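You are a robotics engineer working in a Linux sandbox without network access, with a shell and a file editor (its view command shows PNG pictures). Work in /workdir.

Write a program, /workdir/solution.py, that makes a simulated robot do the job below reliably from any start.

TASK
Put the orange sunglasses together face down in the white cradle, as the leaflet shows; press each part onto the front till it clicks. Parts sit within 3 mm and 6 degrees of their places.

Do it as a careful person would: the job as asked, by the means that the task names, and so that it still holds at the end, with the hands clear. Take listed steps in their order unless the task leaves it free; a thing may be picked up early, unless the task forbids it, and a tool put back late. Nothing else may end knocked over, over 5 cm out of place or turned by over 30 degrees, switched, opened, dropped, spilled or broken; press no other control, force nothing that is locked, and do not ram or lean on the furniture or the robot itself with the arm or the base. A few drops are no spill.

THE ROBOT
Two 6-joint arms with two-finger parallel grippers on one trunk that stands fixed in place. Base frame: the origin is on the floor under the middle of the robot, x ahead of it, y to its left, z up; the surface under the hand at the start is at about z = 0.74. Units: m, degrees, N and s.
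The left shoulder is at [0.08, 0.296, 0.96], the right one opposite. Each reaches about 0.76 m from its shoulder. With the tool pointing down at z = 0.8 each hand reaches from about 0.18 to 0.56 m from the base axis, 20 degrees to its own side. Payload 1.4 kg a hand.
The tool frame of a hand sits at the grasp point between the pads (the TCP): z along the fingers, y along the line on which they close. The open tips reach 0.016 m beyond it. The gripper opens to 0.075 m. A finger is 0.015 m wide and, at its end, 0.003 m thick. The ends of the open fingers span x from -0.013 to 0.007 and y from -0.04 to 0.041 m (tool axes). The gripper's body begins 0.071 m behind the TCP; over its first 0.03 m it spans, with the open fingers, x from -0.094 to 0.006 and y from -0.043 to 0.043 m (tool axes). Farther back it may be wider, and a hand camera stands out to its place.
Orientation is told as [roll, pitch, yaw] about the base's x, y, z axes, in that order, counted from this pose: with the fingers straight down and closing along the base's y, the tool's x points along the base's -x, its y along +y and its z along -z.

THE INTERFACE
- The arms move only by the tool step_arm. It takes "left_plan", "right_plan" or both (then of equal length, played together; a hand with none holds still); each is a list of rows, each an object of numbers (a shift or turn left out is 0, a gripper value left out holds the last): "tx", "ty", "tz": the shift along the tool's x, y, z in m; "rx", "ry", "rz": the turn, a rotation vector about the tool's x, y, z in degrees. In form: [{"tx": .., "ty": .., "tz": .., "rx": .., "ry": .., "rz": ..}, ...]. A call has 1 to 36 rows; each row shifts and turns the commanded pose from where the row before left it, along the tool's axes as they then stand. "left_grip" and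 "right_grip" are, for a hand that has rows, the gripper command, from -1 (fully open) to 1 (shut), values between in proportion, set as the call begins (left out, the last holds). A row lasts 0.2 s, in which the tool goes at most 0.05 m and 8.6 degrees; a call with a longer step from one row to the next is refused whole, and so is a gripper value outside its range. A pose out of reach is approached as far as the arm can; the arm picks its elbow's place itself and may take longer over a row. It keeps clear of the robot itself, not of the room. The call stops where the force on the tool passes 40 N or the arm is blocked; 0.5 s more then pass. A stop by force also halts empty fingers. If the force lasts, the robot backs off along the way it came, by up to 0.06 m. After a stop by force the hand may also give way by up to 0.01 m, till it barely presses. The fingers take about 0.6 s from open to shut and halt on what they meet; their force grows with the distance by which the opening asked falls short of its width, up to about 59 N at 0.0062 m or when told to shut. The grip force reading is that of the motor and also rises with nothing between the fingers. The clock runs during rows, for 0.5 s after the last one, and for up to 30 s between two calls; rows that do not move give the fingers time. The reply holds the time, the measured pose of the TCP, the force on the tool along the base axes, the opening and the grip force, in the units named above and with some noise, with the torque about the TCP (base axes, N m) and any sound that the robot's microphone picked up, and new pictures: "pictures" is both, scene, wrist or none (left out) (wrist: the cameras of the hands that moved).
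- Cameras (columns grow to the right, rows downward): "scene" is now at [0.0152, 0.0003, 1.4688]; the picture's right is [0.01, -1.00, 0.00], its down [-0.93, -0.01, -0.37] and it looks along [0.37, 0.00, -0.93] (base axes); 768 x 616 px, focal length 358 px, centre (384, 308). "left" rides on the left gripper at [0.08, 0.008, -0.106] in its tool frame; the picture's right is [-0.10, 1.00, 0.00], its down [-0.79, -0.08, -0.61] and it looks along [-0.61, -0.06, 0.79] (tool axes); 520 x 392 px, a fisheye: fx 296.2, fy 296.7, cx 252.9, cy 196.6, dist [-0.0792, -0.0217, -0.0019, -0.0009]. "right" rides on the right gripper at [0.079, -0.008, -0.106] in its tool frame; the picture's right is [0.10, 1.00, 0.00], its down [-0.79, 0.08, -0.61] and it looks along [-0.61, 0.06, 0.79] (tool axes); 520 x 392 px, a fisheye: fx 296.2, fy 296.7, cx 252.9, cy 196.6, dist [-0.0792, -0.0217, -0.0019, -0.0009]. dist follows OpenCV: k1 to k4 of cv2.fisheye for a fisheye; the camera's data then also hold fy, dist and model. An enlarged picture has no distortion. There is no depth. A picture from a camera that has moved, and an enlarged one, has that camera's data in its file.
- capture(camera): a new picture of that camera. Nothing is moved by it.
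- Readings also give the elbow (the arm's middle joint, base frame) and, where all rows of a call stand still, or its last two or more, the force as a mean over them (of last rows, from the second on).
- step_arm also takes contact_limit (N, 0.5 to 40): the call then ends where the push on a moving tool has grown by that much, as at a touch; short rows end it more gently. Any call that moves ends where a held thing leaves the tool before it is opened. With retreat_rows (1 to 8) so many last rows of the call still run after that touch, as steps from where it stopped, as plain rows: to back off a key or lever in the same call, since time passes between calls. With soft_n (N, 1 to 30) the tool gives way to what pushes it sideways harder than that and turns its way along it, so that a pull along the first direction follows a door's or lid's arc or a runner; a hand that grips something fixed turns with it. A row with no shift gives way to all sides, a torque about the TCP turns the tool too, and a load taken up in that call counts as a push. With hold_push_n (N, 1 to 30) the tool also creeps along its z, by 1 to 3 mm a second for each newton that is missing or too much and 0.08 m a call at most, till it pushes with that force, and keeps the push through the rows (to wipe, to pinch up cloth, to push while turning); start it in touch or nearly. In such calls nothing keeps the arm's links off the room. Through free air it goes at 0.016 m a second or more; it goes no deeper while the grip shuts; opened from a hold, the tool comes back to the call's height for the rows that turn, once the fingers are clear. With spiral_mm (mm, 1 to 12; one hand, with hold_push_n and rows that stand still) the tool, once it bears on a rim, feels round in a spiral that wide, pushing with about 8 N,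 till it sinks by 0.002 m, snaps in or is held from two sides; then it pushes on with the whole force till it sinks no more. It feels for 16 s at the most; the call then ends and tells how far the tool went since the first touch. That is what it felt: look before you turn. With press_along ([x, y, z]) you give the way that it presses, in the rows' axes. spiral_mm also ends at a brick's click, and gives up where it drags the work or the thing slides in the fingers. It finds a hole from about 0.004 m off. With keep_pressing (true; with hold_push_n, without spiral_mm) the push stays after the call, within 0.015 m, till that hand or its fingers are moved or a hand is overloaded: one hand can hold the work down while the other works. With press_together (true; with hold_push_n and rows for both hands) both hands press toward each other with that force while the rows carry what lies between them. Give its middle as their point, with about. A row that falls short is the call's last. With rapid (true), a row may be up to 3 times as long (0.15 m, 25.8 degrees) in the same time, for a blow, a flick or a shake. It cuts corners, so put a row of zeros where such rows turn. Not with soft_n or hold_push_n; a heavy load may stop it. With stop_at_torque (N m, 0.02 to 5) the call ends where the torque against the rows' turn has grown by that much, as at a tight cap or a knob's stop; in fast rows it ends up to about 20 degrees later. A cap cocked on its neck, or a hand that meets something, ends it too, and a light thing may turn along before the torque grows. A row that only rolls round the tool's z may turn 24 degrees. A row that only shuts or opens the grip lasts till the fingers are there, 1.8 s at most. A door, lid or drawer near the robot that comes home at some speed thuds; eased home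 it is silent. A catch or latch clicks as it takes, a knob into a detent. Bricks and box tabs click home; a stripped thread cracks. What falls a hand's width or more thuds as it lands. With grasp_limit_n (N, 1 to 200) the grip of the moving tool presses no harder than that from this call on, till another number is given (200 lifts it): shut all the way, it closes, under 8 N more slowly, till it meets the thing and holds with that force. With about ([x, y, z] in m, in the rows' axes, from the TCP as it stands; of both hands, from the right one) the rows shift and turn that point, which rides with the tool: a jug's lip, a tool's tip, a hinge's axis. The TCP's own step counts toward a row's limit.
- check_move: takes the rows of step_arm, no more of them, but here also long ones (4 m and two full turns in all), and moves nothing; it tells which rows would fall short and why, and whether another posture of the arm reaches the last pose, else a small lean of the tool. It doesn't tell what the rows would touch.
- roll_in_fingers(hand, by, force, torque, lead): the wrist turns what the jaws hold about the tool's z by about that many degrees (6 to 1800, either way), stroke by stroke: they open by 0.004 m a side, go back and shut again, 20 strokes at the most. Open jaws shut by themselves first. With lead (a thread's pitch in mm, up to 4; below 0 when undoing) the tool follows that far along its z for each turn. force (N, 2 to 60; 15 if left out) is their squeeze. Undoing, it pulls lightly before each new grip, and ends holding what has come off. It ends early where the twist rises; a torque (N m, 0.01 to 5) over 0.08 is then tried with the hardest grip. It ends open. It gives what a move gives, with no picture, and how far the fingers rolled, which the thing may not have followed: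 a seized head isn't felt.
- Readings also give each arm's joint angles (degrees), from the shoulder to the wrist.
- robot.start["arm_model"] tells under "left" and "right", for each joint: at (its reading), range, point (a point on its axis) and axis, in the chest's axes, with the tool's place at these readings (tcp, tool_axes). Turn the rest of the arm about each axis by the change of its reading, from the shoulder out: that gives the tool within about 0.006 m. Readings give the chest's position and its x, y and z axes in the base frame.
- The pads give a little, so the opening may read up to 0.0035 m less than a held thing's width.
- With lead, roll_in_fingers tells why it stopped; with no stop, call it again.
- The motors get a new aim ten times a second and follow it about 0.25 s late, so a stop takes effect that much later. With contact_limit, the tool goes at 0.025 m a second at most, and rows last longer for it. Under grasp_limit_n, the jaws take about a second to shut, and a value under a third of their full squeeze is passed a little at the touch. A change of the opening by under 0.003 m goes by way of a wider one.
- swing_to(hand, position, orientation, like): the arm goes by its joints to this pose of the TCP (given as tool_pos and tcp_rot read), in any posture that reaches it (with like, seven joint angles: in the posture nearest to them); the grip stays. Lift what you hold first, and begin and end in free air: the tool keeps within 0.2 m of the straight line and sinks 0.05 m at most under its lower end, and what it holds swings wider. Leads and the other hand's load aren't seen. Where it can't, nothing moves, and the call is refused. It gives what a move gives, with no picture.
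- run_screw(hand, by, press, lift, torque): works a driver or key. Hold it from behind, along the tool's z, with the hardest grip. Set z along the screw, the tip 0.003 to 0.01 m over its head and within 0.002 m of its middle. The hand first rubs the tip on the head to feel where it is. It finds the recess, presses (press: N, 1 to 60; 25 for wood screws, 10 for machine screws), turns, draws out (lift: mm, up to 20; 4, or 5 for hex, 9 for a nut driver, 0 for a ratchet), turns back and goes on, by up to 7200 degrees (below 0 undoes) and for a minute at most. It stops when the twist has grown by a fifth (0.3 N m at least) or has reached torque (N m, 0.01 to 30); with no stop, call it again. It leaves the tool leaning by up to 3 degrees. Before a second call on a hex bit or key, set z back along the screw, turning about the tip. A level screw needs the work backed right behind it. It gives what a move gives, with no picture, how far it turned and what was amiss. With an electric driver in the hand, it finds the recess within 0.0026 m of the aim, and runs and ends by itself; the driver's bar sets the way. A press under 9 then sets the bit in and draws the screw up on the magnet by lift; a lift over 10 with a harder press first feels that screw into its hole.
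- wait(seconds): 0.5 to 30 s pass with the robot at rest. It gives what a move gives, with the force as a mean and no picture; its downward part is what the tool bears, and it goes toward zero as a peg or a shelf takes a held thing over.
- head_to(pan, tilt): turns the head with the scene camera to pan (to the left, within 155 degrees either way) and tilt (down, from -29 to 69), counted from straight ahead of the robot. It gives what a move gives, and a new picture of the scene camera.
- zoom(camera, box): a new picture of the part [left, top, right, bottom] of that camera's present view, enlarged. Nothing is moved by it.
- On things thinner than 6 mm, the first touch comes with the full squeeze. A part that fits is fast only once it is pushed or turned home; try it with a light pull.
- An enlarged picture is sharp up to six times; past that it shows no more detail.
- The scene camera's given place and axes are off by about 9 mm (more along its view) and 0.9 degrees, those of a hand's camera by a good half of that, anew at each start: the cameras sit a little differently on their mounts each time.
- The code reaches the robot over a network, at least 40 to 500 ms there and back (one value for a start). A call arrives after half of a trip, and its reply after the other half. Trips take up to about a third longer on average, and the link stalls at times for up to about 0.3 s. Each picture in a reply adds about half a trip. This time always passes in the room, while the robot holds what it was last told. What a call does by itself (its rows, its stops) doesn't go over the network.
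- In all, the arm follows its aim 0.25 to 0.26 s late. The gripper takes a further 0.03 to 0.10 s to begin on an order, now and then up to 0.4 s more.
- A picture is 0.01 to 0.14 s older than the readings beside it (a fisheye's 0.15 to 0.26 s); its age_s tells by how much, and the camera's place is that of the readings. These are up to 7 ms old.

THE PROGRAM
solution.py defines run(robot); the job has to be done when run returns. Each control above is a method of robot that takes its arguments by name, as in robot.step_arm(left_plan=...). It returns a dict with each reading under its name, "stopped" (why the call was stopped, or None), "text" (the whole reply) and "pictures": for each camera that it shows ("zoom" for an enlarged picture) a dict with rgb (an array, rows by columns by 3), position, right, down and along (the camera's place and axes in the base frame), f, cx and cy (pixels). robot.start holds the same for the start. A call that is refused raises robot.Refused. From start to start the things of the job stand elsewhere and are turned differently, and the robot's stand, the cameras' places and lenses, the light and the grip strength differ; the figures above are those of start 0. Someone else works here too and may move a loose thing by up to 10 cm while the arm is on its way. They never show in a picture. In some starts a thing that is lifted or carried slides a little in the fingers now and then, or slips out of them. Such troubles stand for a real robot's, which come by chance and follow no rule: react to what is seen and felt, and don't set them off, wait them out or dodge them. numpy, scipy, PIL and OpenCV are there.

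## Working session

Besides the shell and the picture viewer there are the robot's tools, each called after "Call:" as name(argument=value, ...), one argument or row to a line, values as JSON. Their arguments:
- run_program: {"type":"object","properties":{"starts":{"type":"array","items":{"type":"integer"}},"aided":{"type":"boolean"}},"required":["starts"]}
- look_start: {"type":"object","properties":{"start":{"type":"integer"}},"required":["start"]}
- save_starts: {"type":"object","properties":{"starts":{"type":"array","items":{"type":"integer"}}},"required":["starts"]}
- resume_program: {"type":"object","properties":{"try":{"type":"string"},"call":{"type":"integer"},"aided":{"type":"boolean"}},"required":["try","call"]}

Start 0 reads:
time_s: 0.0
left_tool_pos: [0.321, 0.2325, 0.9979]
left_tcp_rot: [0.2, -0.4, -0.4]
left_ft_force: [-0.4, -0.1, 0.1]
left_ft_torque: [0.01, -0.01, 0.0]
left_opening: 0.0751
left_grip_force: 0.1
left_joint angles: [12.7, 8.6, 0.0, 91.2, 79.8, 90.3, 12.3]
left_elbow: [0.1181, 0.2869, 1.2211]
right_tool_pos: [0.2846, -0.4198, 0.9612]
right_tcp_rot: [-0.2, 0.6, -0.6]
right_ft_force: [0.4, -0.3, 0.4]
right_ft_torque: [0.01, 0.0, 0.01]
right_opening: 0.0751
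right_grip_force: 0.0
right_joint angles: [-23.9, 5.5, 0.0, 103.2, 71.8, 90.4, -23.3]
right_elbow: [0.101, -0.3179, 1.2228]
chest position: [0.0, -0.0001, 0.96]
chest axes: [[1.0, 0.0004, 0.0], [-0.0004, 1.0, 0.0], [0.0, 0.0, 1.0]]
head pan, tilt: [0.3, 68.3]
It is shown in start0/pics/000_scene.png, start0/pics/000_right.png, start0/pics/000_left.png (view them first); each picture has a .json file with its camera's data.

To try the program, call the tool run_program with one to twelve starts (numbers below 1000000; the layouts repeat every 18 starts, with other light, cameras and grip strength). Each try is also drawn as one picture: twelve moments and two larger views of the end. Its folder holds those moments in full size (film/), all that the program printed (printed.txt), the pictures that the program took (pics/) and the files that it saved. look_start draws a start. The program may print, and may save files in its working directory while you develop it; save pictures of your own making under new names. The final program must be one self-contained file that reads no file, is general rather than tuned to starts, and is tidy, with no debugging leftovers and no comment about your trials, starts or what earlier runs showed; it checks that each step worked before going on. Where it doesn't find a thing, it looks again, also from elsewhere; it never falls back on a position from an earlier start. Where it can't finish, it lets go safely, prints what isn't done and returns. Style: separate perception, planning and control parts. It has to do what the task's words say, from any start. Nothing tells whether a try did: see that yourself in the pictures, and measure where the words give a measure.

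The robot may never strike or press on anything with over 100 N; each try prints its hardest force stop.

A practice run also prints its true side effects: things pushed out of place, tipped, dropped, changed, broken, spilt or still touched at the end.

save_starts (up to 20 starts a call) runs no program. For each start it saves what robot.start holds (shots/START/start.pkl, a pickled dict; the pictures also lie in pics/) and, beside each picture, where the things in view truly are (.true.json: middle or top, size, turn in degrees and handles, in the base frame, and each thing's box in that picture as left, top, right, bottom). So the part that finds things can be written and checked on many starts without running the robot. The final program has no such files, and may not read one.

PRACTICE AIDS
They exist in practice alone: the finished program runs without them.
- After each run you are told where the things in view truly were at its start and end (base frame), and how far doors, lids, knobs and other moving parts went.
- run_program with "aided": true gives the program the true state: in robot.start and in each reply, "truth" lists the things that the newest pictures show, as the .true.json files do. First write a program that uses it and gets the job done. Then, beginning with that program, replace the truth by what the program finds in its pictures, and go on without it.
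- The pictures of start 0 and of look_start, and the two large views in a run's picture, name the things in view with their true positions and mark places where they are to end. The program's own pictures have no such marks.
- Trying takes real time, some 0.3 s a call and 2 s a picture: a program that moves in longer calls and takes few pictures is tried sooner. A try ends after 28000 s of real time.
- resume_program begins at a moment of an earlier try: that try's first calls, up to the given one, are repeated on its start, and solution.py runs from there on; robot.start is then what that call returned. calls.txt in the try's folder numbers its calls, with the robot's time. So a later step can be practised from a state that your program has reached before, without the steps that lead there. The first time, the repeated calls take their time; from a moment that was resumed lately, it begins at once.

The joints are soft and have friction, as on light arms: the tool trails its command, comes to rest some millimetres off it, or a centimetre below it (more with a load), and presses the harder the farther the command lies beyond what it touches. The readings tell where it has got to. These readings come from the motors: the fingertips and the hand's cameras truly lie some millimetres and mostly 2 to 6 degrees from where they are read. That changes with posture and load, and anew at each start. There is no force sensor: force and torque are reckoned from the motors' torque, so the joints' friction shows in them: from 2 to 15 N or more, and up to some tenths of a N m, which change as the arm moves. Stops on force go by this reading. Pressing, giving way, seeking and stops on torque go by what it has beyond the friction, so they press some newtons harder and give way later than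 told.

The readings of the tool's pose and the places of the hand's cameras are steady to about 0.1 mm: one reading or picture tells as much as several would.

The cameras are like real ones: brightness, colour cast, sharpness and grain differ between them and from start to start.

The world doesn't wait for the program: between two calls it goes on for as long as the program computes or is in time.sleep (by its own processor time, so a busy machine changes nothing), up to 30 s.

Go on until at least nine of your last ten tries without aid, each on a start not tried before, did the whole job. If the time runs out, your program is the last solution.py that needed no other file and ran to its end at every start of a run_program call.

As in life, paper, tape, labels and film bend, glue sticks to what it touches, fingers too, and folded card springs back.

```bash
cd /workdir; ls -laR . | head -50; cat start0/pics/*.json; nproc; free -g; python3 -c "import cv2, scipy, numpy; print(cv2.__version__, scipy.__version__, numpy.__version__)"
```

```text
.:
total 16
drwxr-xr-x  4 agent agent 4096 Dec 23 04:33 .
drwxr-xr-x 22 root  root  4096 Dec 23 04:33 ..
drwxr-xr-x  2 agent agent 4096 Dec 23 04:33 pics
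drwxr-xr-x  3 agent agent 4096 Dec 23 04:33 start0

./pics:
total 8
drwxr-xr-x 2 agent agent 4096 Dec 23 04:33 .
drwxr-xr-x 4 agent agent 4096 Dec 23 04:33 ..

./start0:
total 12
drwxr-xr-x 3 agent agent 4096 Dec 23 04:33 .
drwxr-xr-x 4 agent agent 4096 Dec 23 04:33 ..
drwxr-xr-x 2 agent agent 4096 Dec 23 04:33 pics

./start0/pics:
total 1212
drwxr-xr-x 2 agent agent   4096 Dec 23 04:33 .
drwxr-xr-x 3 agent agent   4096 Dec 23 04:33 ..
-rw-r--r-- 1 agent agent    275 Jan  1  1970 000_left.json
-rw-r--r-- 1 agent agent 260371 Jan  1  1970 000_left.png
-rw-r--r-- 1 agent agent    279 Jan  1  1970 000_right.json
-rw-r--r-- 1 agent agent 318755 Jan  1  1970 000_right.png
-rw-r--r-- 1 agent agent    193 Jan  1  1970 000_scene.json
-rw-r--r-- 1 agent agent 635411 Jan  1  1970 000_scene.png
{"position": [0.2404, 0.24, 1.1029], "right": [0.1035, 0.9946, 0.004], "down": [0.7815, -0.0837, 0.6183], "along": [0.6153, -0.0609, -0.7859], "f": 296.2, "cx": 252.9, "cy": 196.6, "fy": 296.7, "dist": [-0.0792, -0.0217, -0.0019, -0.0009], "model": "fisheye", "age_s": 0.182}{"position": [0.2057, -0.4255, 1.0679], "right": [-0.0872, 0.9962, -0.0026], "down": [0.7942, 0.0712, 0.6035], "along": [0.6014, 0.0506, -0.7973], "f": 296.2, "cx": 252.9, "cy": 196.6, "fy": 296.7, "dist": [-0.0792, -0.0217, -0.0019, -0.0009], "model": "fisheye", "age_s": 0.209}{"position": [0.0152, 0.0003, 1.4688], "right": [0.0054, -1.0, 0.0], "down": [-0.9291, -0.005, -0.3697], "along": [0.3697, 0.002, -0.9292], "f": 358.0, "cx": 384.0, "cy": 308.0, "age_s": 0.049}2
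               total        used        free      shared  buff/cache   available
Mem:               3           0           3           0           0           3
Swap:              0           0           0
4.12.0 1.16.1 2.3.5
```

View /workdir/start0/pics/000_scene.png

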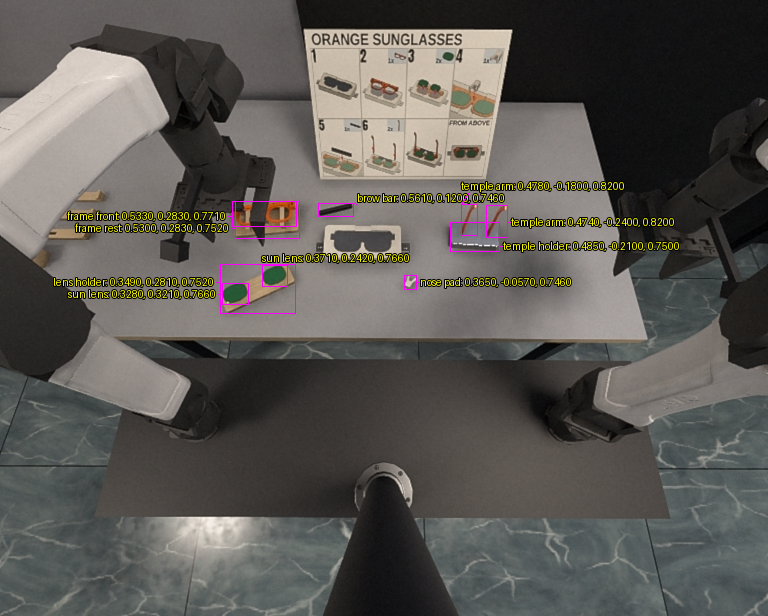

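View /workdir/start0/pics/000_right.png

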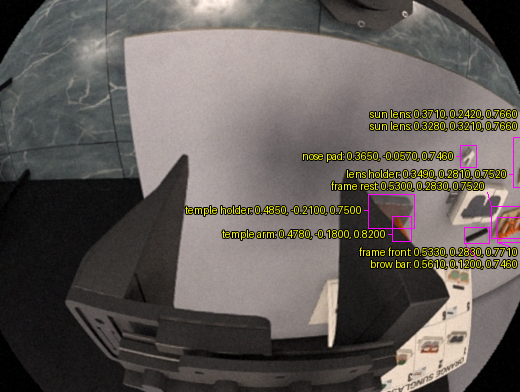

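View /workdir/start0/pics/000_left.png

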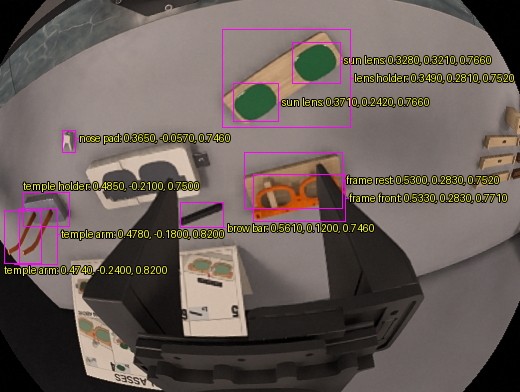

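Call:
save_starts(
  starts=[0,1,2,3,4,5,6,7,8,9,10,11,12,13,14,15,16,17],
)

```text
shots/0: start.pkl, pics/000_scene.true.json, pics/000_right.true.json, pics/000_left.true.json
shots/1: start.pkl, pics/000_scene.true.json, pics/000_right.true.json, pics/000_left.true.json
shots/2: start.pkl, pics/000_scene.true.json, pics/000_right.true.json, pics/000_left.true.json
shots/3: start.pkl, pics/000_scene.true.json, pics/000_right.true.json, pics/000_left.true.json
shots/4: start.pkl, pics/000_scene.true.json, pics/000_right.true.json, pics/000_left.true.json
shots/5: start.pkl, pics/000_scene.true.json, pics/000_right.true.json, pics/000_left.true.json
shots/6: start.pkl, pics/000_scene.true.json, pics/000_right.true.json, pics/000_left.true.json
shots/7: start.pkl, pics/000_scene.true.json, pics/000_right.true.json, pics/000_left.true.json
shots/8: start.pkl, pics/000_scene.true.json, pics/000_right.true.json, pics/000_left.true.json
shots/9: start.pkl, pics/000_scene.true.json, pics/000_right.true.json, pics/000_left.true.json
shots/10: start.pkl, pics/000_scene.true.json, pics/000_right.true.json, pics/000_left.true.json
shots/11: start.pkl, pics/000_scene.true.json, pics/000_right.true.json, pics/000_left.true.json
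shots/12: start.pkl, pics/000_scene.true.json, pics/000_right.true.json, pics/000_left.true.json
shots/13: start.pkl, pics/000_scene.true.json, pics/000_right.true.json, pics/000_left.true.json
shots/14: start.pkl, pics/000_scene.true.json, pics/000_right.true.json, pics/000_left.true.json
shots/15: start.pkl, pics/000_scene.true.json, pics/000_right.true.json, pics/000_left.true.json
shots/16: start.pkl, pics/000_scene.true.json, pics/000_right.true.json, pics/000_left.true.json
shots/17: start.pkl, pics/000_scene.true.json, pics/000_right.true.json, pics/000_left.true.json
```

Call:
look_start(
  start=1,
)

```text
time_s: 0.0
left_tool_pos: [0.3148, 0.1107, 0.963]
left_tcp_rot: [-0.7, -0.1, -0.5]
left_ft_force: [-0.2, -0.9, 0.3]
left_ft_torque: [-0.01, -0.01, -0.04]
left_opening: 0.075
left_grip_force: 0.0
left_joint angles: [32.1, 17.7, 0.0, 87.9, 74.0, 89.5, 31.7]
left_elbow: [0.145, 0.2469, 1.2122]
right_tool_pos: [0.3399, -0.2013, 0.9627]
right_tcp_rot: [0.5, -0.3, 0.6]
right_ft_force: [0.1, 0.4, -0.4]
right_ft_torque: [0.01, -0.01, -0.01]
right_opening: 0.075
right_grip_force: 0.0
right_joint angles: [16.8, 14.2, 0.0, 92.4, 73.0, 89.6, 16.2]
right_elbow: [0.1409, -0.2751, 1.2161]
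chest position: [0.0001, -0.0, 0.9603]
chest axes: [[1.0, 0.0, 0.0], [0.0, 1.0, 0.0], [0.0, 0.0, 1.0]]
head pan, tilt: [-9.8, 63.9]
pictures: runs/002_start1/pics/000_scene.png, runs/002_start1/pics/000_right.png, runs/002_start1/pics/000_left.png
```

```bash
cd /workdir; ls shots/0 shots/0/pics; cat shots/0/pics/000_scene.true.json; echo; python3 -c "
import pickle
s=pickle.load(open('shots/0/start.pkl','rb'))
for k,v in s.items():
    if k=='pictures':
        for c,p in v.items(): print(c,{a:(b if a!='rgb' else b.shape) for a,b in p.items()})
    else: print(k,repr(v))
"
```

```text
shots/0:
pics
start.pkl

shots/0/pics:
000_left.json
000_left.png
000_left.true.json
000_right.json
000_right.png
000_right.true.json
000_scene.json
000_scene.png
000_scene.true.json
{"time_s": 0.0, "things": [{"name": "frame front", "centre": [0.533, 0.283, 0.771], "size": [0.147, 0.056, 0.014], "yaw": -83.0, "tilt": 0, "foot_top_z": [0.764, 0.778], "box": [232, 201, 296, 226]}, {"name": "sun lens", "centre": [0.328, 0.321, 0.766], "size": [0.052, 0.041, 0.004], "yaw": -62.0, "tilt": 0, "foot_top_z": [0.764, 0.768], "box": [222, 283, 248, 304]}, {"name": "sun lens", "centre": [0.371, 0.242, 0.766], "size": [0.052, 0.041, 0.004], "yaw": -62.0, "tilt": 0, "foot_top_z": [0.764, 0.768], "box": [262, 265, 287, 286]}, {"name": "nose pad", "centre": [0.365, -0.057, 0.746], "size": [0.021, 0.028, 0.013], "yaw": 61.0, "tilt": 0, "foot_top_z": [0.74, 0.753], "box": [404, 275, 416, 289]}, {"name": "brow bar", "centre": [0.561, 0.12, 0.746], "size": [0.085, 0.009, 0.012], "yaw": 107.0, "tilt": 0, "foot_top_z": [0.74, 0.752], "box": [318, 203, 353, 216]}, {"name": "temple arm", "centre": [0.478, -0.18, 0.82], "size": [0.005, 0.03, 0.139], "yaw": -94.0, "tilt": 0, "foot_top_z": [0.751, 0.89], "box":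 [461, 204, 477, 235]}, {"name": "temple arm", "centre": [0.474, -0.24, 0.82], "size": [0.005, 0.03, 0.139], "yaw": -94.0, "tilt": 0, "foot_top_z": [0.751, 0.89], "box": [486, 205, 507, 237]}, {"name": "lens holder", "centre": [0.349, 0.281, 0.752], "size": [0.16, 0.05, 0.024], "yaw": -62.0, "tilt": 0, "foot_top_z": [0.74, 0.764], "box": [220, 264, 295, 313]}, {"name": "frame rest", "centre": [0.53, 0.283, 0.752], "size": [0.15, 0.08, 0.024], "yaw": -83.0, "tilt": 0, "foot_top_z": [0.74, 0.764], "box": [235, 201, 299, 238]}, {"name": "temple holder", "centre": [0.485, -0.21, 0.75], "size": [0.11, 0.06, 0.02], "yaw": -94.0, "tilt": 0, "foot_top_z": [0.74, 0.76], "box": [450, 222, 499, 251]}]}
stopped None
text 'time_s: 0.0\nleft_tool_pos: [0.321, 0.2325, 0.9979]\nleft_tcp_rot: [0.2, -0.4, -0.4]\nleft_ft_force: [-0.4, -0.1, 0.1]\nleft_ft_torque: [0.01, -0.01, 0.0]\nleft_opening: 0.0751\nleft_grip_force: 0.1\nleft_joint angles: [12.7, 8.6, 0.0, 91.2, 79.8, 90.3, 12.3]\nleft_elbow: [0.1181, 0.2869, 1.2211]\nright_tool_pos: [0.2846, -0.4198, 0.9612]\nright_tcp_rot: [-0.2, 0.6, -0.6]\nright_ft_force: [0.4, -0.3, 0.4]\nright_ft_torque: [0.01, 0.0, 0.01]\nright_opening: 0.0751\nright_grip_force: 0.0\nright_joint angles: [-23.9, 5.5, 0.0, 103.2, 71.8, 90.4, -23.3]\nright_elbow: [0.101, -0.3179, 1.2228]\nchest position: [0.0, -0.0001, 0.96]\nchest axes: [[1.0, 0.0004, 0.0], [-0.0004, 1.0, 0.0], [0.0, 0.0, 1.0]]\nhead pan, tilt: [0.3, 68.3]'
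time_s 0.0
left_tool_pos [0.321, 0.2325, 0.9979]
left_tcp_rot [0.2, -0.4, -0.4]
left_ft_force [-0.4, -0.1, 0.1]
left_ft_torque [0.01, -0.01, 0.0]
left_opening 0.0751
left_grip_force 0.1
left_joint angles [12.7, 8.6, 0.0, 91.2, 79.8, 90.3, 12.3]
left_elbow [0.1181, 0.2869, 1.2211]
right_tool_pos [0.2846, -0.4198, 0.9612]
right_tcp_rot [-0.2, 0.6, -0.6]
right_ft_force [0.4, -0.3, 0.4]
right_ft_torque [0.01, 0.0, 0.01]
right_opening 0.0751
right_grip_force 0.0
right_joint angles [-23.9, 5.5, 0.0, 103.2, 71.8, 90.4, -23.3]
right_elbow [0.101, -0.3179, 1.2228]
chest position [0.0, -0.0001, 0.96]
chest axes [[1.0, 0.0004, 0.0], [-0.0004, 1.0, 0.0], [0.0, 0.0, 1.0]]
head pan, tilt [0.3, 68.3]
scene {'position': array([1.5200e-02, 3.0000e-04, 1.4688e+00]), 'right': array([ 0.0054, -1.    ,  0.    ]), 'down': array([-0.9291, -0.005 , -0.3697]), 'along': array([ 0.3697,  0.002 , -0.9292]), 'f': 358.0, 'cx': 384.0, 'cy': 308.0, 'age_s': 0.049, 'rgb': (616, 768, 3)}
right {'position': array([ 0.2057, -0.4255,  1.0679]), 'right': array([-0.0872,  0.9962, -0.0026]), 'down': array([0.7942, 0.0712, 0.6035]), 'along': array([ 0.6014,  0.0506, -0.7973]), 'f': 296.2, 'cx': 252.9, 'cy': 196.6, 'fy': 296.7, 'dist': array([-0.0792, -0.0217, -0.0019, -0.0009]), 'model': 'fisheye', 'age_s': 0.209, 'rgb': (392, 520, 3)}
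left {'position': array([0.2404, 0.24  , 1.1029]), 'right': array([0.1035, 0.9946, 0.004 ]), 'down': array([ 0.7815, -0.0837,  0.6183]), 'along': array([ 0.6153, -0.0609, -0.7859]), 'f': 296.2, 'cx': 252.9, 'cy': 196.6, 'fy': 296.7, 'dist': array([-0.0792, -0.0217, -0.0019, -0.0009]), 'model': 'fisheye', 'age_s': 0.182, 'rgb': (392, 520, 3)}
arm_model {'left': {'at': [12.72, 8.62, 0.0, 91.19, 79.82, 90.31, 12.33], 'range': [[-148.0, 173.0], [-88.0, 118.0], [0.0, 0.0], [2.0, 175.0], [-88.0, 88.0], [2.0, 178.0], [-118.0, 118.0]], 'point': [[0.06, 0.3, -0.0409], [0.0795, 0.2956, 0.0], [0.0795, 0.2956, 0.0], [0.1181, 0.2869, 0.261], [0.3636, 0.2315, 0.2784], [0.4026, 0.2227, 0.2047], [0.3643, 0.2315, 0.1691]], 'axis': [[0.0, 0.0, -1.0], [0.2201, 0.9755, 0.0], [0.0, 0.0, 0.0], [0.2201, 0.9755, 0.0], [0.2201, 0.9755, 0.0], [0.9755, -0.2201, 0.0066], [-0.0076, -0.0038, 1.0]], 'slides': [False, False, False, False, False, False, False], 'tcp': [0.3213, 0.2323, 0.0378], 'tool_axes': [[-1.0, 0.0068, -0.0076], [0.0067, 1.0, 0.0039], [0.0076, 0.0038, -1.0]]}, 'right': {'at': [-23.93, 5.47, 0.0, 103.25, 71.79, 90.41, -23.31], 'range': [[-148.0, 173.0], [-88.0, 118.0], [0.0, 0.0], [2.0, 175.0], [-88.0, 88.0], [2.0, 178.0], [-118.0, 118.0]], 'point': [[0.06, -0.3, -0.0409], [0.0783, -0.3081, 0.0], [0.0783, -0.3081, 0.0], [0.1013, -0.3183, 0.2628], [0.331, -0.4202, 0.241], [0.3665, -0.436, 0.1666], [0.33, -0.4201, 0.1317]], 'axis': [[0.0, 0.0, 1.0], [0.4056, 0.9141, 0.0], [0.0, 0.0, 0.0], [0.4056, 0.9141, 0.0], [0.4056, 0.9141, 0.0], [-0.914, 0.4056, 0.0089], [-0.0111, -0.0029, -0.9999]], 'slides': [False, False, False, False, False, False, False], 'tcp': [0.2846, -0.42, 0.0012], 'tool_axes': [[-0.9999, 0.0108, 0.011], [0.0108, 0.9999, -0.0031], [-0.0111, -0.0029, -0.9999]]}}
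```

View /workdir/runs/002_start1/pics/000_scene.png

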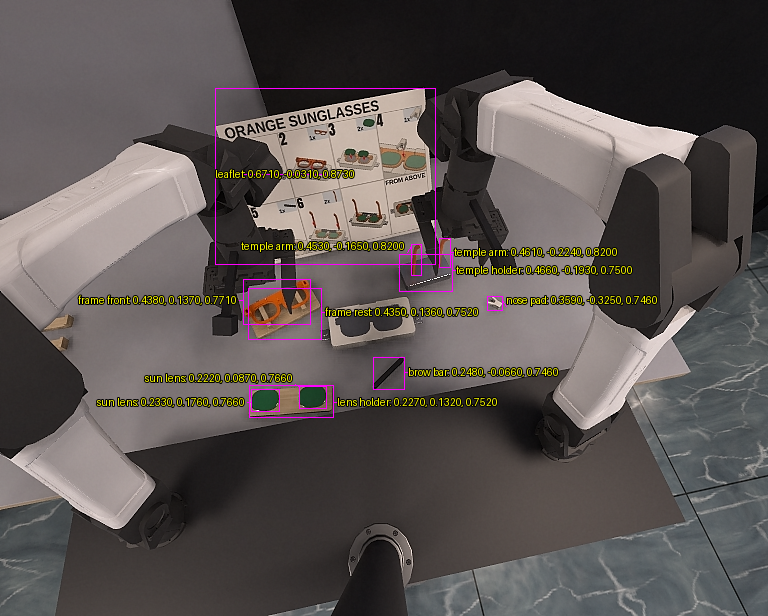

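```bash
cd /workdir; python3 -c "
import json,pickle
for s in range(18):
    th={}
    for c in ['scene','left','right']:
        for t in json.load(open(f'shots/{s}/pics/000_{c}.true.json'))['things']:
            th[(t['name'],tuple(t['centre']))]=t
    st=pickle.load(open(f'shots/{s}/start.pkl','rb'))
    print('START',s,st['head pan, tilt'],st['left_tool_pos'],st['right_tool_pos'])
    for k in sorted(th): t=th[k]; print('   ',t['name'],t['centre'],t['size'],t['yaw'],t['tilt'],[x for x in t if x not in ('name','centre','size','yaw','tilt','foot_top_z','box')])
" | head -120
python3 -c "
import pickle,numpy as np
from PIL import Image
for g in range(3):
    ims=[pickle.load(open(f'/workdir/shots/{s}/start.pkl','rb'))['pictures']['scene']['rgb'][40:480] for s in range(g*6,g*6+6)]
    Image.fromarray(np.vstack([np.hstack(ims[i:i+2]) for i in (0,2,4)])).save(f'/workdir/pics/sheet{g}.png')
"
```

```text
START 0 [0.3, 68.3] [0.321, 0.2325, 0.9979] [0.2846, -0.4198, 0.9612]
    brow bar [0.561, 0.12, 0.746] [0.085, 0.009, 0.012] 107.0 0 []
    frame front [0.533, 0.283, 0.771] [0.147, 0.056, 0.014] -83.0 0 []
    frame rest [0.53, 0.283, 0.752] [0.15, 0.08, 0.024] -83.0 0 []
    lens holder [0.349, 0.281, 0.752] [0.16, 0.05, 0.024] -62.0 0 []
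    nose pad [0.365, -0.057, 0.746] [0.021, 0.028, 0.013] 61.0 0 []
    sun lens [0.328, 0.321, 0.766] [0.052, 0.041, 0.004] -62.0 0 []
    sun lens [0.371, 0.242, 0.766] [0.052, 0.041, 0.004] -62.0 0 []
    temple arm [0.474, -0.24, 0.82] [0.005, 0.03, 0.139] -94.0 0 []
    temple arm [0.478, -0.18, 0.82] [0.005, 0.03, 0.139] -94.0 0 []
    temple holder [0.485, -0.21, 0.75] [0.11, 0.06, 0.02] -94.0 0 []
START 1 [-9.8, 63.9] [0.3148, 0.1107, 0.963] [0.3399, -0.2013, 0.9627]
    brow bar [0.248, -0.066, 0.746] [0.085, 0.009, 0.012] -55.0 0 []
    frame front [0.438, 0.137, 0.771] [0.147, 0.056, 0.014] -70.0 0 []
    frame rest [0.435, 0.136, 0.752] [0.15, 0.08, 0.024] -70.0 0 []
    leaflet [0.671, -0.031, 0.873] [0.42, 0.193, 0.265] -85.0 0 []
    lens holder [0.227, 0.132, 0.752] [0.16, 0.05, 0.024] -97.0 0 []
    nose pad [0.359, -0.325, 0.746] [0.021, 0.028, 0.013] 134.0 0 []
    sun lens [0.222, 0.087, 0.766] [0.052, 0.041, 0.004] -97.0 0 []
    sun lens [0.233, 0.176, 0.766] [0.052, 0.041, 0.004] -97.0 0 []
    temple arm [0.453, -0.165, 0.82] [0.005, 0.03, 0.139] -82.0 0 []
    temple arm [0.461, -0.224, 0.82] [0.005, 0.03, 0.139] -82.0 0 []
    temple holder [0.466, -0.193, 0.75] [0.11, 0.06, 0.02] -82.0 0 []
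START 2 [0.2, 60.1] [0.3241, 0.081, 0.9635] [0.3404, -0.2014, 0.9629]
    brow bar [0.466, -0.303, 0.746] [0.085, 0.009, 0.012] -3.0 0 []
    frame front [0.532, 0.232, 0.771] [0.147, 0.056, 0.014] -104.0 0 []
    frame rest [0.529, 0.233, 0.752] [0.15, 0.08, 0.024] -104.0 0 []
    leaflet [0.731, 0.064, 0.873] [0.42, 0.193, 0.265] -84.0 0 []
    lens holder [0.311, 0.188, 0.752] [0.16, 0.05, 0.024] -73.0 0 []
    nose pad [0.314, -0.27, 0.746] [0.021, 0.028, 0.013] -41.0 0 []
    sun lens [0.298, 0.231, 0.766] [0.052, 0.041, 0.004] -73.0 0 []
    sun lens [0.324, 0.145, 0.766] [0.052, 0.041, 0.004] -73.0 0 []
    temple arm [0.529, -0.214, 0.82] [0.005, 0.03, 0.139] -97.0 0 []
    temple arm [0.536, -0.155, 0.82] [0.005, 0.03, 0.139] -97.0 0 []
    temple holder [0.542, -0.185, 0.75] [0.11, 0.06, 0.02] -97.0 0 []
START 3 [4.4, 55.7] [0.2224, 0.4998, 0.9619] [0.2871, -0.4154, 0.9885]
    brow bar [0.349, -0.093, 0.746] [0.085, 0.009, 0.012] 49.0 0 []
    frame front [0.532, 0.377, 0.771] [0.147, 0.056, 0.014] -62.0 0 []
    frame rest [0.529, 0.376, 0.752] [0.15, 0.08, 0.024] -62.0 0 []
    head block [0.417, 0.85, 0.766] [0.052, 0.038, 0.053] -90.0 0 []
    lens holder [0.362, 0.235, 0.752] [0.16, 0.05, 0.024] -107.0 0 []
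    nose pad [0.554, 0.219, 0.746] [0.021, 0.028, 0.013] 28.0 0 []
    sun lens [0.349, 0.192, 0.766] [0.052, 0.041, 0.004] -107.0 0 []
    sun lens [0.375, 0.278, 0.766] [0.052, 0.041, 0.004] -107.0 0 []
    temple arm [0.437, -0.075, 0.82] [0.005, 0.03, 0.139] -59.0 0 []
    temple arm [0.469, -0.127, 0.82] [0.005, 0.03, 0.139] -59.0 0 []
    temple holder [0.461, -0.096, 0.75] [0.11, 0.06, 0.02] -59.0 0 []
START 4 [1.5, 62.2] [0.3382, 0.2074, 0.984] [0.288, -0.4211, 0.9624]
    brow bar [0.547, 0.054, 0.746] [0.085, 0.009, 0.012] 73.0 0 []
    frame front [0.485, 0.251, 0.771] [0.147, 0.056, 0.014] -56.0 0 []
    frame rest [0.483, 0.249, 0.752] [0.15, 0.08, 0.024] -56.0 0 []
    leaflet [0.71, 0.139, 0.873] [0.42, 0.193, 0.265] -81.0 0 []
    lens holder [0.254, 0.234, 0.752] [0.16, 0.05, 0.024] -88.0 0 []
    nose pad [0.348, -0.143, 0.746] [0.021, 0.028, 0.013] 25.0 0 []
    sun lens [0.252, 0.279, 0.766] [0.052, 0.041, 0.004] -88.0 0 []
    sun lens [0.256, 0.189, 0.766] [0.052, 0.041, 0.004] -88.0 0 []
    temple arm [0.48, -0.109, 0.82] [0.005, 0.03, 0.139] -84.0 0 []
    temple arm [0.487, -0.169, 0.82] [0.005, 0.03, 0.139] -84.0 0 []
    temple holder [0.492, -0.138, 0.75] [0.11, 0.06, 0.02] -84.0 0 []
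START 5 [10.1, 68.8] [0.2517, 0.4695, 0.9893] [0.2665, -0.4506, 1.0136]
    brow bar [0.446, -0.308, 0.746] [0.085, 0.009, 0.012] 77.0 0 []
    frame front [0.469, 0.292, 0.771] [0.147, 0.056, 0.014] -99.0 0 []
    frame rest [0.466, 0.293, 0.752] [0.15, 0.08, 0.024] -99.0 0 []
    head block [0.367, 0.8, 0.766] [0.052, 0.038, 0.053] -90.0 0 []
    lens holder [0.355, 0.3, 0.752] [0.16, 0.05, 0.024] -104.0 0 []
    nose pad [0.298, -0.045, 0.746] [0.021, 0.028, 0.013] 24.0 0 []
    sun lens [0.344, 0.256, 0.766] [0.052, 0.041, 0.004] -104.0 0 []
    sun lens [0.366, 0.344, 0.766] [0.052, 0.041, 0.004] -104.0 0 []
    temple arm [0.383, -0.144, 0.82] [0.005, 0.03, 0.139] -60.0 0 []
    temple arm [0.414, -0.195, 0.82] [0.005, 0.03, 0.139] -60.0 0 []
    temple bar [0.435, 0.78, 0.748] [0.166, 0.024, 0.017] -90.0 0 []
    temple holder [0.406, -0.165, 0.75] [0.11, 0.06, 0.02] -60.0 0 []
START 6 [2.9, 67.8] [0.354, 0.2793, 0.9625] [0.3044, -0.3808, 0.9609]
    brow bar [0.488, 0.063, 0.746] [0.085, 0.009, 0.012] -127.0 0 []
    frame front [0.555, 0.397, 0.771] [0.147, 0.056, 0.014] -108.0 0 []
    frame rest [0.552, 0.398, 0.752] [0.15, 0.08, 0.024] -108.0 0 []
    leaflet [0.691, 0.061, 0.873] [0.42, 0.193, 0.265] -108.0 0 []
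    lens holder [0.399, 0.404, 0.752] [0.16, 0.05, 0.024] -57.0 0 []
    nose pad [0.398, -0.165, 0.746] [0.021, 0.028, 0.013] -68.0 0 []
    sun lens [0.374, 0.441, 0.766] [0.052, 0.041, 0.004] -57.0 0 []
    sun lens [0.424, 0.366, 0.766] [0.052, 0.041, 0.004] -57.0 0 []
    temple arm [0.463, -0.025, 0.82] [0.005, 0.03, 0.139] -79.0 0 []
    temple arm [0.474, -0.084, 0.82] [0.005, 0.03, 0.139] -79.0 0 []
    temple holder [0.477, -0.052, 0.75] [0.11, 0.06, 0.02] -79.0 0 []
START 7 [14.7, 56.4] [0.2354, 0.4946, 0.9615] [0.2807, -0.4272, 1.0027]
    brow bar [0.419, -0.011, 0.746] [0.085, 0.009, 0.012] 122.0 0 []
    frame front [0.612, 0.302, 0.771] [0.147, 0.056, 0.014] -73.0 0 []
    head block [0.467, 0.8, 0.766] [0.052, 0.038, 0.053] -90.0 0 []
    lens holder [0.493, 0.333, 0.752] [0.16, 0.05, 0.024] -101.0 0 []
    nose pad [0.608, -0.051, 0.746] [0.021, 0.028, 0.013] -75.0 0 []
    sun lens [0.484, 0.289, 0.766] [0.052, 0.041, 0.004] -101.0 0 []
    sun lens [0.502, 0.377, 0.766] [0.052, 0.041, 0.004] -101.0 0 []
    temple arm [0.456, -0.183, 0.82] [0.005, 0.03, 0.139] -79.0 0 []
    temple arm [0.467, -0.242, 0.82] [0.005, 0.03, 0.139] -79.0 0 []
    temple holder [0.47, -0.211, 0.75] [0.11, 0.06, 0.02] -79.0 0 []
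START 8 [11.4, 63.1] [0.2977, 0.1516, 1.0007] [0.2701, -0.4473, 1.0223]
    brow bar [0.285, -0.198, 0.746] [0.085, 0.009, 0.012] 151.0 0 []
    frame front [0.44, 0.28, 0.771] [0.147, 0.056, 0.014] -104.0 0 []
    frame rest [0.437, 0.281, 0.752] [0.15, 0.08, 0.024] -104.0 0 []
    leaflet [0.661, 0.079, 0.873] [0.42, 0.193, 0.265] -85.0 0 []
    lens holder [0.235, 0.279, 0.752] [0.16, 0.05, 0.024] -82.0 0 []
    nose pad [0.448, 0.031, 0.746] [0.021, 0.028, 0.013] -121.0 0 []
    sun lens [0.229, 0.324, 0.766] [0.052, 0.041, 0.004] -82.0 0 []
    sun lens [0.241, 0.234, 0.766] [0.052, 0.041, 0.004] -82.0 0 []
    temple arm [0.419, -0.188, 0.82] [0.005, 0.03, 0.139] -82.0 0 []
    temple arm [0.427, -0.248, 0.82] [0.005, 0.03, 0.139] -82.0 0 []
    temple holder [0.432, -0.217, 0.75] [0.11, 0.06, 0.02] -82.0 0 []
START 9 [1.6, 66.6] [0.3116, 0.2455, 0.9621] [0.2696, -0.0421, 0.9633]
    brow bar [0.446, -0.023, 0.746] [0.085, 0.009, 0.012] 48.0 0 []
    frame front [0.422, 0.308, 0.771] [0.147, 0.056, 0.014] -87.0 0 []
    frame rest [0.419, 0.308, 0.752] [0.15, 0.08, 0.024] -87.0 0 []
    leaflet [0.598, 0.052, 0.873] [0.42, 0.193, 0.265] -89.0 0 []
    lens holder [0.222, 0.278, 0.752] [0.16, 0.05, 0.024] -95.0 0 []
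    nose pad [0.211, -0.074, 0.746] [0.021, 0.028, 0.013] -67.0 0 []
    sun lens [0.218, 0.233, 0.766] [0.052, 0.041, 0.004] -95.0 0 []
    sun lens [0.226, 0.322, 0.766] [0.052, 0.041, 0.004] -95.0 0 []
    temple arm [0.298, -0.234, 0.82] [0.005, 0.03, 0.139] -96.0 0 []
    temple arm [0.304, -0.175, 0.82] [0.005, 0.03, 0.139] -96.0 0 []
    temple holder [0.31, -0.205, 0.75] [0.11, 0.06, 0.02] -96.0 0 []
START 10 [-6.2, 49.0] [0.2614, 0.4611, 0.9614] [0.2607, -0.4632, 0.9965]
```

View /workdir/pics/sheet0.png

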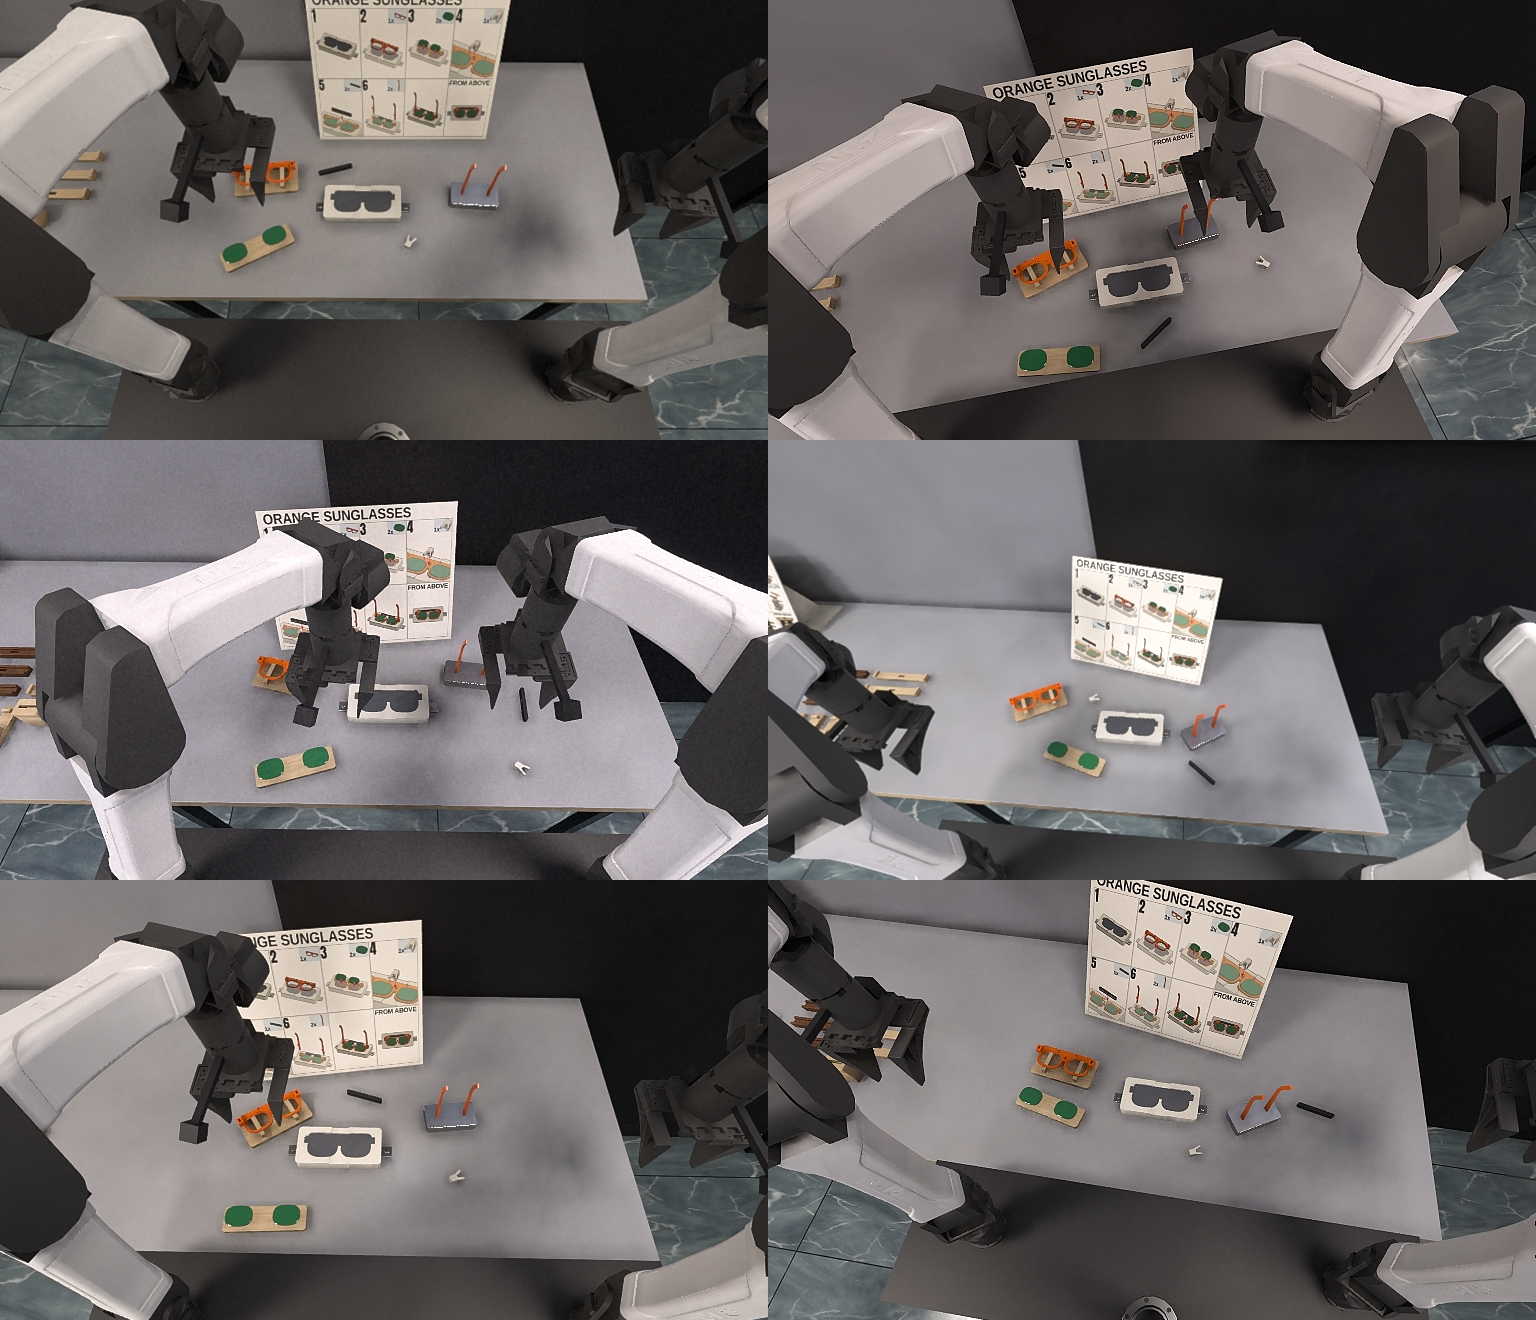

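```bash
cd /workdir; python3 -c "
import json,pickle
for s in range(10,18):
    th={}
    for c in ['scene','left','right']:
        for t in json.load(open(f'shots/{s}/pics/000_{c}.true.json'))['things']:
            th[(t['name'],tuple(t['centre']))]=t
    st=pickle.load(open(f'shots/{s}/start.pkl','rb'))
    print('START',s,st['head pan, tilt'],st['left_tool_pos'],st['right_tool_pos'])
    for k in sorted(th): t=th[k]; print('   ',t['name'],t['centre'],t['yaw'])
"
cat > solution.py <<'E'
import numpy as np, pickle
from PIL import Image
def run(robot):
    n=0
    def z(name,box,cam='scene'):
        r=robot.zoom(camera=cam,box=box)
        p=r['pictures']['zoom']
        print(name,{k:(v if k!='rgb' else v.shape) for k,v in p.items()})
        print(r['text'])
    r=robot.step_arm(left_plan=[{'ty':0.04}]*5)
    print(r['text'])
    z('leaf',[295,20,520,190])
    for i in range(4):
        z('l',[305+i*48,45,305+i*48+62,120])
    for i in range(4):
        z('l',[310+i*44,112,310+i*44+56,182])
    z('cradle',[305,195,425,291])
    z('front',[215,180,315,260])
    z('lens',[205,245,305,325])
    z('temple',[430,185,530,265])
    z('pad',[380,255,440,303])
    z('bar',[305,185,365,233])
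E
```

```text
START 10 [-6.2, 49.0] [0.2614, 0.4611, 0.9614] [0.2607, -0.4632, 0.9965]
    brow bar [0.383, -0.209, 0.746] -134.0
    frame front [0.578, 0.262, 0.771] -72.0
    frame rest [0.575, 0.261, 0.752] -72.0
    head block [0.467, 0.75, 0.766] -90.0
    lens holder [0.445, 0.207, 0.752] -76.0
    nose pad [0.495, -0.347, 0.746] 16.0
    sun lens [0.434, 0.251, 0.766] -76.0
    sun lens [0.455, 0.164, 0.766] -76.0
    temple arm [0.602, -0.173, 0.82] -84.0
    temple arm [0.609, -0.233, 0.82] -84.0
    temple bar [0.535, 0.73, 0.748] -90.0
START 11 [6.7, 52.6] [0.1941, 0.5216, 0.9622] [0.3018, -0.3842, 0.9609]
    brow bar [0.322, 0.237, 0.746] -169.0
    frame front [0.528, 0.248, 0.771] -90.0
    head block [0.367, 0.85, 0.766] -90.0
    lens holder [0.417, 0.369, 0.752] -99.0
    nose pad [0.554, 0.13, 0.746] 43.0
    sun lens [0.41, 0.324, 0.766] -99.0
    sun lens [0.424, 0.413, 0.766] -99.0
    temple arm [0.479, -0.127, 0.82] -108.0
    temple arm [0.498, -0.07, 0.82] -108.0
    temple bar [0.435, 0.83, 0.748] -90.0
    temple holder [0.497, -0.102, 0.75] -108.0
START 12 [1.3, 68.8] [0.3275, 0.2233, 0.9627] [0.276, -0.4384, 0.9622]
    brow bar [0.476, -0.071, 0.746] -128.0
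    frame front [0.446, 0.255, 0.771] -122.0
    frame rest [0.443, 0.256, 0.752] -122.0
    leaflet [0.659, 0.125, 0.873] -95.0
    lens holder [0.274, 0.24, 0.752] -94.0
    nose pad [0.22, -0.011, 0.746] 178.0
    sun lens [0.271, 0.195, 0.766] -94.0
    sun lens [0.277, 0.285, 0.766] -94.0
    temple arm [0.37, -0.153, 0.82] -86.0
    temple arm [0.374, -0.213, 0.82] -86.0
    temple holder [0.381, -0.182, 0.75] -86.0
START 13 [-4.8, 63.6] [0.273, 0.4438, 0.9608] [0.2444, -0.4773, 0.9619]
    brow bar [0.661, -0.301, 0.746] 27.0
    frame front [0.519, 0.207, 0.771] -80.0
    frame rest [0.516, 0.207, 0.752] -80.0
    head block [0.417, 0.75, 0.766] -90.0
    lens holder [0.334, 0.155, 0.752] -127.0
    nose pad [0.345, -0.06, 0.746] -49.0
    sun lens [0.306, 0.119, 0.766] -127.0
    sun lens [0.361, 0.191, 0.766] -127.0
    temple arm [0.481, -0.244, 0.82] -100.0
    temple arm [0.492, -0.185, 0.82] -100.0
    temple bar [0.485, 0.73, 0.748] -90.0
    temple bar [0.539, 0.73, 0.748] -90.0
    temple holder [0.495, -0.216, 0.75] -100.0
    tier beam [0.362, 0.829, 0.752] -90.0
START 14 [28.8, 63.8] [0.2992, 0.3067, 0.9861] [0.3007, -0.3884, 0.9618]
    brow bar [0.3, -0.073, 0.746] 141.0
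    frame front [0.463, 0.416, 0.771] -102.0
    frame rest [0.461, 0.417, 0.752] -102.0
    lens holder [0.302, 0.318, 0.752] -56.0
    nose pad [0.254, 0.066, 0.746] -107.0
    sun lens [0.278, 0.355, 0.766] -56.0
    sun lens [0.327, 0.28, 0.766] -56.0
    temple arm [0.436, -0.112, 0.82] -99.0
    temple arm [0.445, -0.052, 0.82] -99.0
    temple holder [0.45, -0.083, 0.75] -99.0
START 15 [2.3, 55.8] [0.2933, 0.1598, 0.9984] [0.2806, -0.4335, 0.962]
    brow bar [0.295, -0.02, 0.746] -145.0
    frame front [0.537, 0.211, 0.771] -93.0
    frame rest [0.534, 0.211, 0.752] -93.0
    lens holder [0.373, 0.266, 0.752] -114.0
    nose pad [0.323, 0.124, 0.746] 19.0
    sun lens [0.354, 0.225, 0.766] -114.0
    sun lens [0.391, 0.308, 0.766] -114.0
    temple arm [0.499, -0.115, 0.82] -73.0
    temple arm [0.517, -0.172, 0.82] -73.0
    temple holder [0.516, -0.141, 0.75] -73.0
START 16 [22.7, 60.4] [0.3384, 0.2809, 1.0293] [0.2729, -0.0095, 0.9634]
    brow bar [0.302, 0.058, 0.746] -105.0
    frame front [0.508, 0.355, 0.771] -59.0
    frame rest [0.505, 0.354, 0.752] -59.0
    leaflet [0.706, 0.015, 0.873] -107.0
    lens holder [0.308, 0.326, 0.752] -111.0
    nose pad [0.473, 0.143, 0.746] 61.0
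    sun lens [0.292, 0.284, 0.766] -111.0
    sun lens [0.325, 0.368, 0.766] -111.0
    temple arm [0.34, -0.064, 0.82] -53.0
    temple arm [0.375, -0.112, 0.82] -53.0
    temple holder [0.365, -0.083, 0.75] -53.0
START 17 [10.3, 67.7] [0.3172, 0.2366, 1.0181] [0.2665, -0.0608, 0.9631]
    brow bar [0.208, -0.241, 0.746] -147.0
    frame front [0.406, 0.313, 0.771] -98.0
    frame rest [0.403, 0.313, 0.752] -98.0
    leaflet [0.651, 0.031, 0.873] -101.0
    lens holder [0.265, 0.309, 0.752] -64.0
    nose pad [0.276, -0.031, 0.746] 0.0
    sun lens [0.246, 0.35, 0.766] -64.0
    sun lens [0.285, 0.269, 0.766] -64.0
    temple arm [0.383, -0.18, 0.82] -117.0
    temple arm [0.41, -0.127, 0.82] -117.0
    temple holder [0.404, -0.157, 0.75] -117.0
```

Call:
run_program(
  starts=[0],
  aided=true,
)

```text
start 0: the program ran to its end; ended at 4 s after 16 calls; force stops 0; side effects: none; picture: runs/003_start0/film.png
truly, at the start (base frame, m): frame front middle [0.533, 0.283, 0.771], turned -83.0 degrees; sun lens middle [0.328, 0.321, 0.766], turned -62.0 degrees; sun lens middle [0.371, 0.242, 0.766], turned -62.0 degrees; nose pad middle [0.365, -0.057, 0.746], turned 61.0 degrees; brow bar middle [0.561, 0.12, 0.746], turned 107.0 degrees; temple arm middle [0.478, -0.18, 0.82], turned -94.0 degrees; temple arm middle [0.474, -0.24, 0.82], turned -94.0 degrees; lens holder middle [0.349, 0.281, 0.752], turned -62.0 degrees; frame rest middle [0.53, 0.283, 0.752], turned -83.0 degrees; temple holder middle [0.485, -0.21, 0.75], turned -94.0 degrees
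truly, at the end (base frame, m): frame front middle [0.533, 0.283, 0.771], turned -83.0 degrees; sun lens middle [0.328, 0.321, 0.766], turned -62.0 degrees; sun lens middle [0.371, 0.242, 0.766], turned -62.0 degrees; nose pad middle [0.365, -0.057, 0.746], turned 61.0 degrees; brow bar middle [0.561, 0.12, 0.746], turned 107.0 degrees; temple arm middle [0.478, -0.18, 0.82], turned -94.0 degrees; temple arm middle [0.474, -0.24, 0.82], turned -94.0 degrees; lens holder middle [0.349, 0.281, 0.752], turned -62.0 degrees; temple holder middle [0.485, -0.21, 0.75], turned -94.0 degrees; frame rest middle [0.53, 0.283, 0.752], turned -83.0 degrees; head block middle [0.417, 0.8, 0.766], turned -90.0 degrees
-04, 1.4688e+00]), 'right': array([ 0.005, -1.   ,  0.   ]), 'down': array([-0.9291, -0.0046, -0.3697]), 'along': array([ 0.3697,  0.0018, -0.9292]), 'f': 3150.5, 'cx': 14.4, 'cy': 1724.8, 'age_s': 0.038, 'rgb': (616, 768, 3)}
8.80 times; it has an f, cx and cy of its own
l {'position': array([1.5200e-02, 3.0000e-04, 1.4688e+00]), 'right': array([ 0.005, -1.   ,  0.   ]), 'down': array([-0.9291, -0.0046, -0.3697]), 'along': array([ 0.3697,  0.0018, -0.9292]), 'f': 3150.5, 'cx': -372.8, 'cy': 1724.8, 'age_s': 0.022, 'rgb': (616, 768, 3)}
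8.80 times; it has an f, cx and cy of its own
cradle {'position': array([1.5200e-02, 3.0000e-04, 1.4688e+00]), 'right': array([ 0.005, -1.   ,  0.   ]), 'down': array([-0.9291, -0.0046, -0.3697]), 'along': array([ 0.3697,  0.0018, -0.9292]), 'f': 2291.3, 'cx': 505.6, 'cy': 724.0, 'age_s': 0.029, 'rgb': (616, 768, 3)}
6.40 times; it has an f, cx and cy of its own
front {'position': array([1.5200e-02, 3.0000e-04, 1.4688e+00]), 'right': array([ 0.005, -1.   ,  0.   ]), 'down': array([-0.9291, -0.0046, -0.3697]), 'along': array([ 0.3697,  0.0018, -0.9292]), 'f': 2749.5, 'cx': 1297.9, 'cy': 983.8, 'age_s': 0.022, 'rgb': (616, 768, 3)}
7.68 times; it has an f, cx and cy of its own
lens {'position': array([1.5200e-02, 3.0000e-04, 1.4688e+00]), 'right': array([ 0.005, -1.   ,  0.   ]), 'down': array([-0.9291, -0.0046, -0.3697]), 'along': array([ 0.3697,  0.0018, -0.9292]), 'f': 2749.5, 'cx': 1374.7, 'cy': 484.6, 'age_s': 0.049, 'rgb': (616, 768, 3)}
7.68 times; it has an f, cx and cy of its own
temple {'position': array([1.5200e-02, 3.0000e-04, 1.4688e+00]), 'right': array([ 0.005, -1.   ,  0.   ]), 'down': array([-0.9291, -0.0046, -0.3697]), 'along': array([ 0.3697,  0.0018, -0.9292]), 'f': 2749.5, 'cx': -353.3, 'cy': 945.4, 'age_s': 0.033, 'rgb': (616, 768, 3)}
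7.68 times; it has an f, cx and cy of its own
pad {'position': array([1.5200e-02, 3.0000e-04, 1.4688e+00]), 'right': array([ 0.005, -1.   ,  0.   ]), 'down': array([-0.9291, -0.0046, -0.3697]), 'along': array([ 0.3697,  0.0018, -0.9292]), 'f': 4582.6, 'cx': 51.2, 'cy': 679.2, 'age_s': 0.027, 'rgb': (616, 768, 3)}
12.80 times; it has an f, cx and cy of its own
bar {'position': array([1.5200e-02, 3.0000e-04, 1.4688e+00]), 'right': array([ 0.005, -1.   ,  0.   ]), 'down': array([-0.9291, -0.0046, -0.3697]), 'along': array([ 0.3697,  0.0018, -0.9292]), 'f': 4582.6, 'cx': 1011.2, 'cy': 1575.2, 'age_s': 0.044, 'rgb': (616, 768, 3)}
12.80 times; it has an f, cx and cy of its own
```

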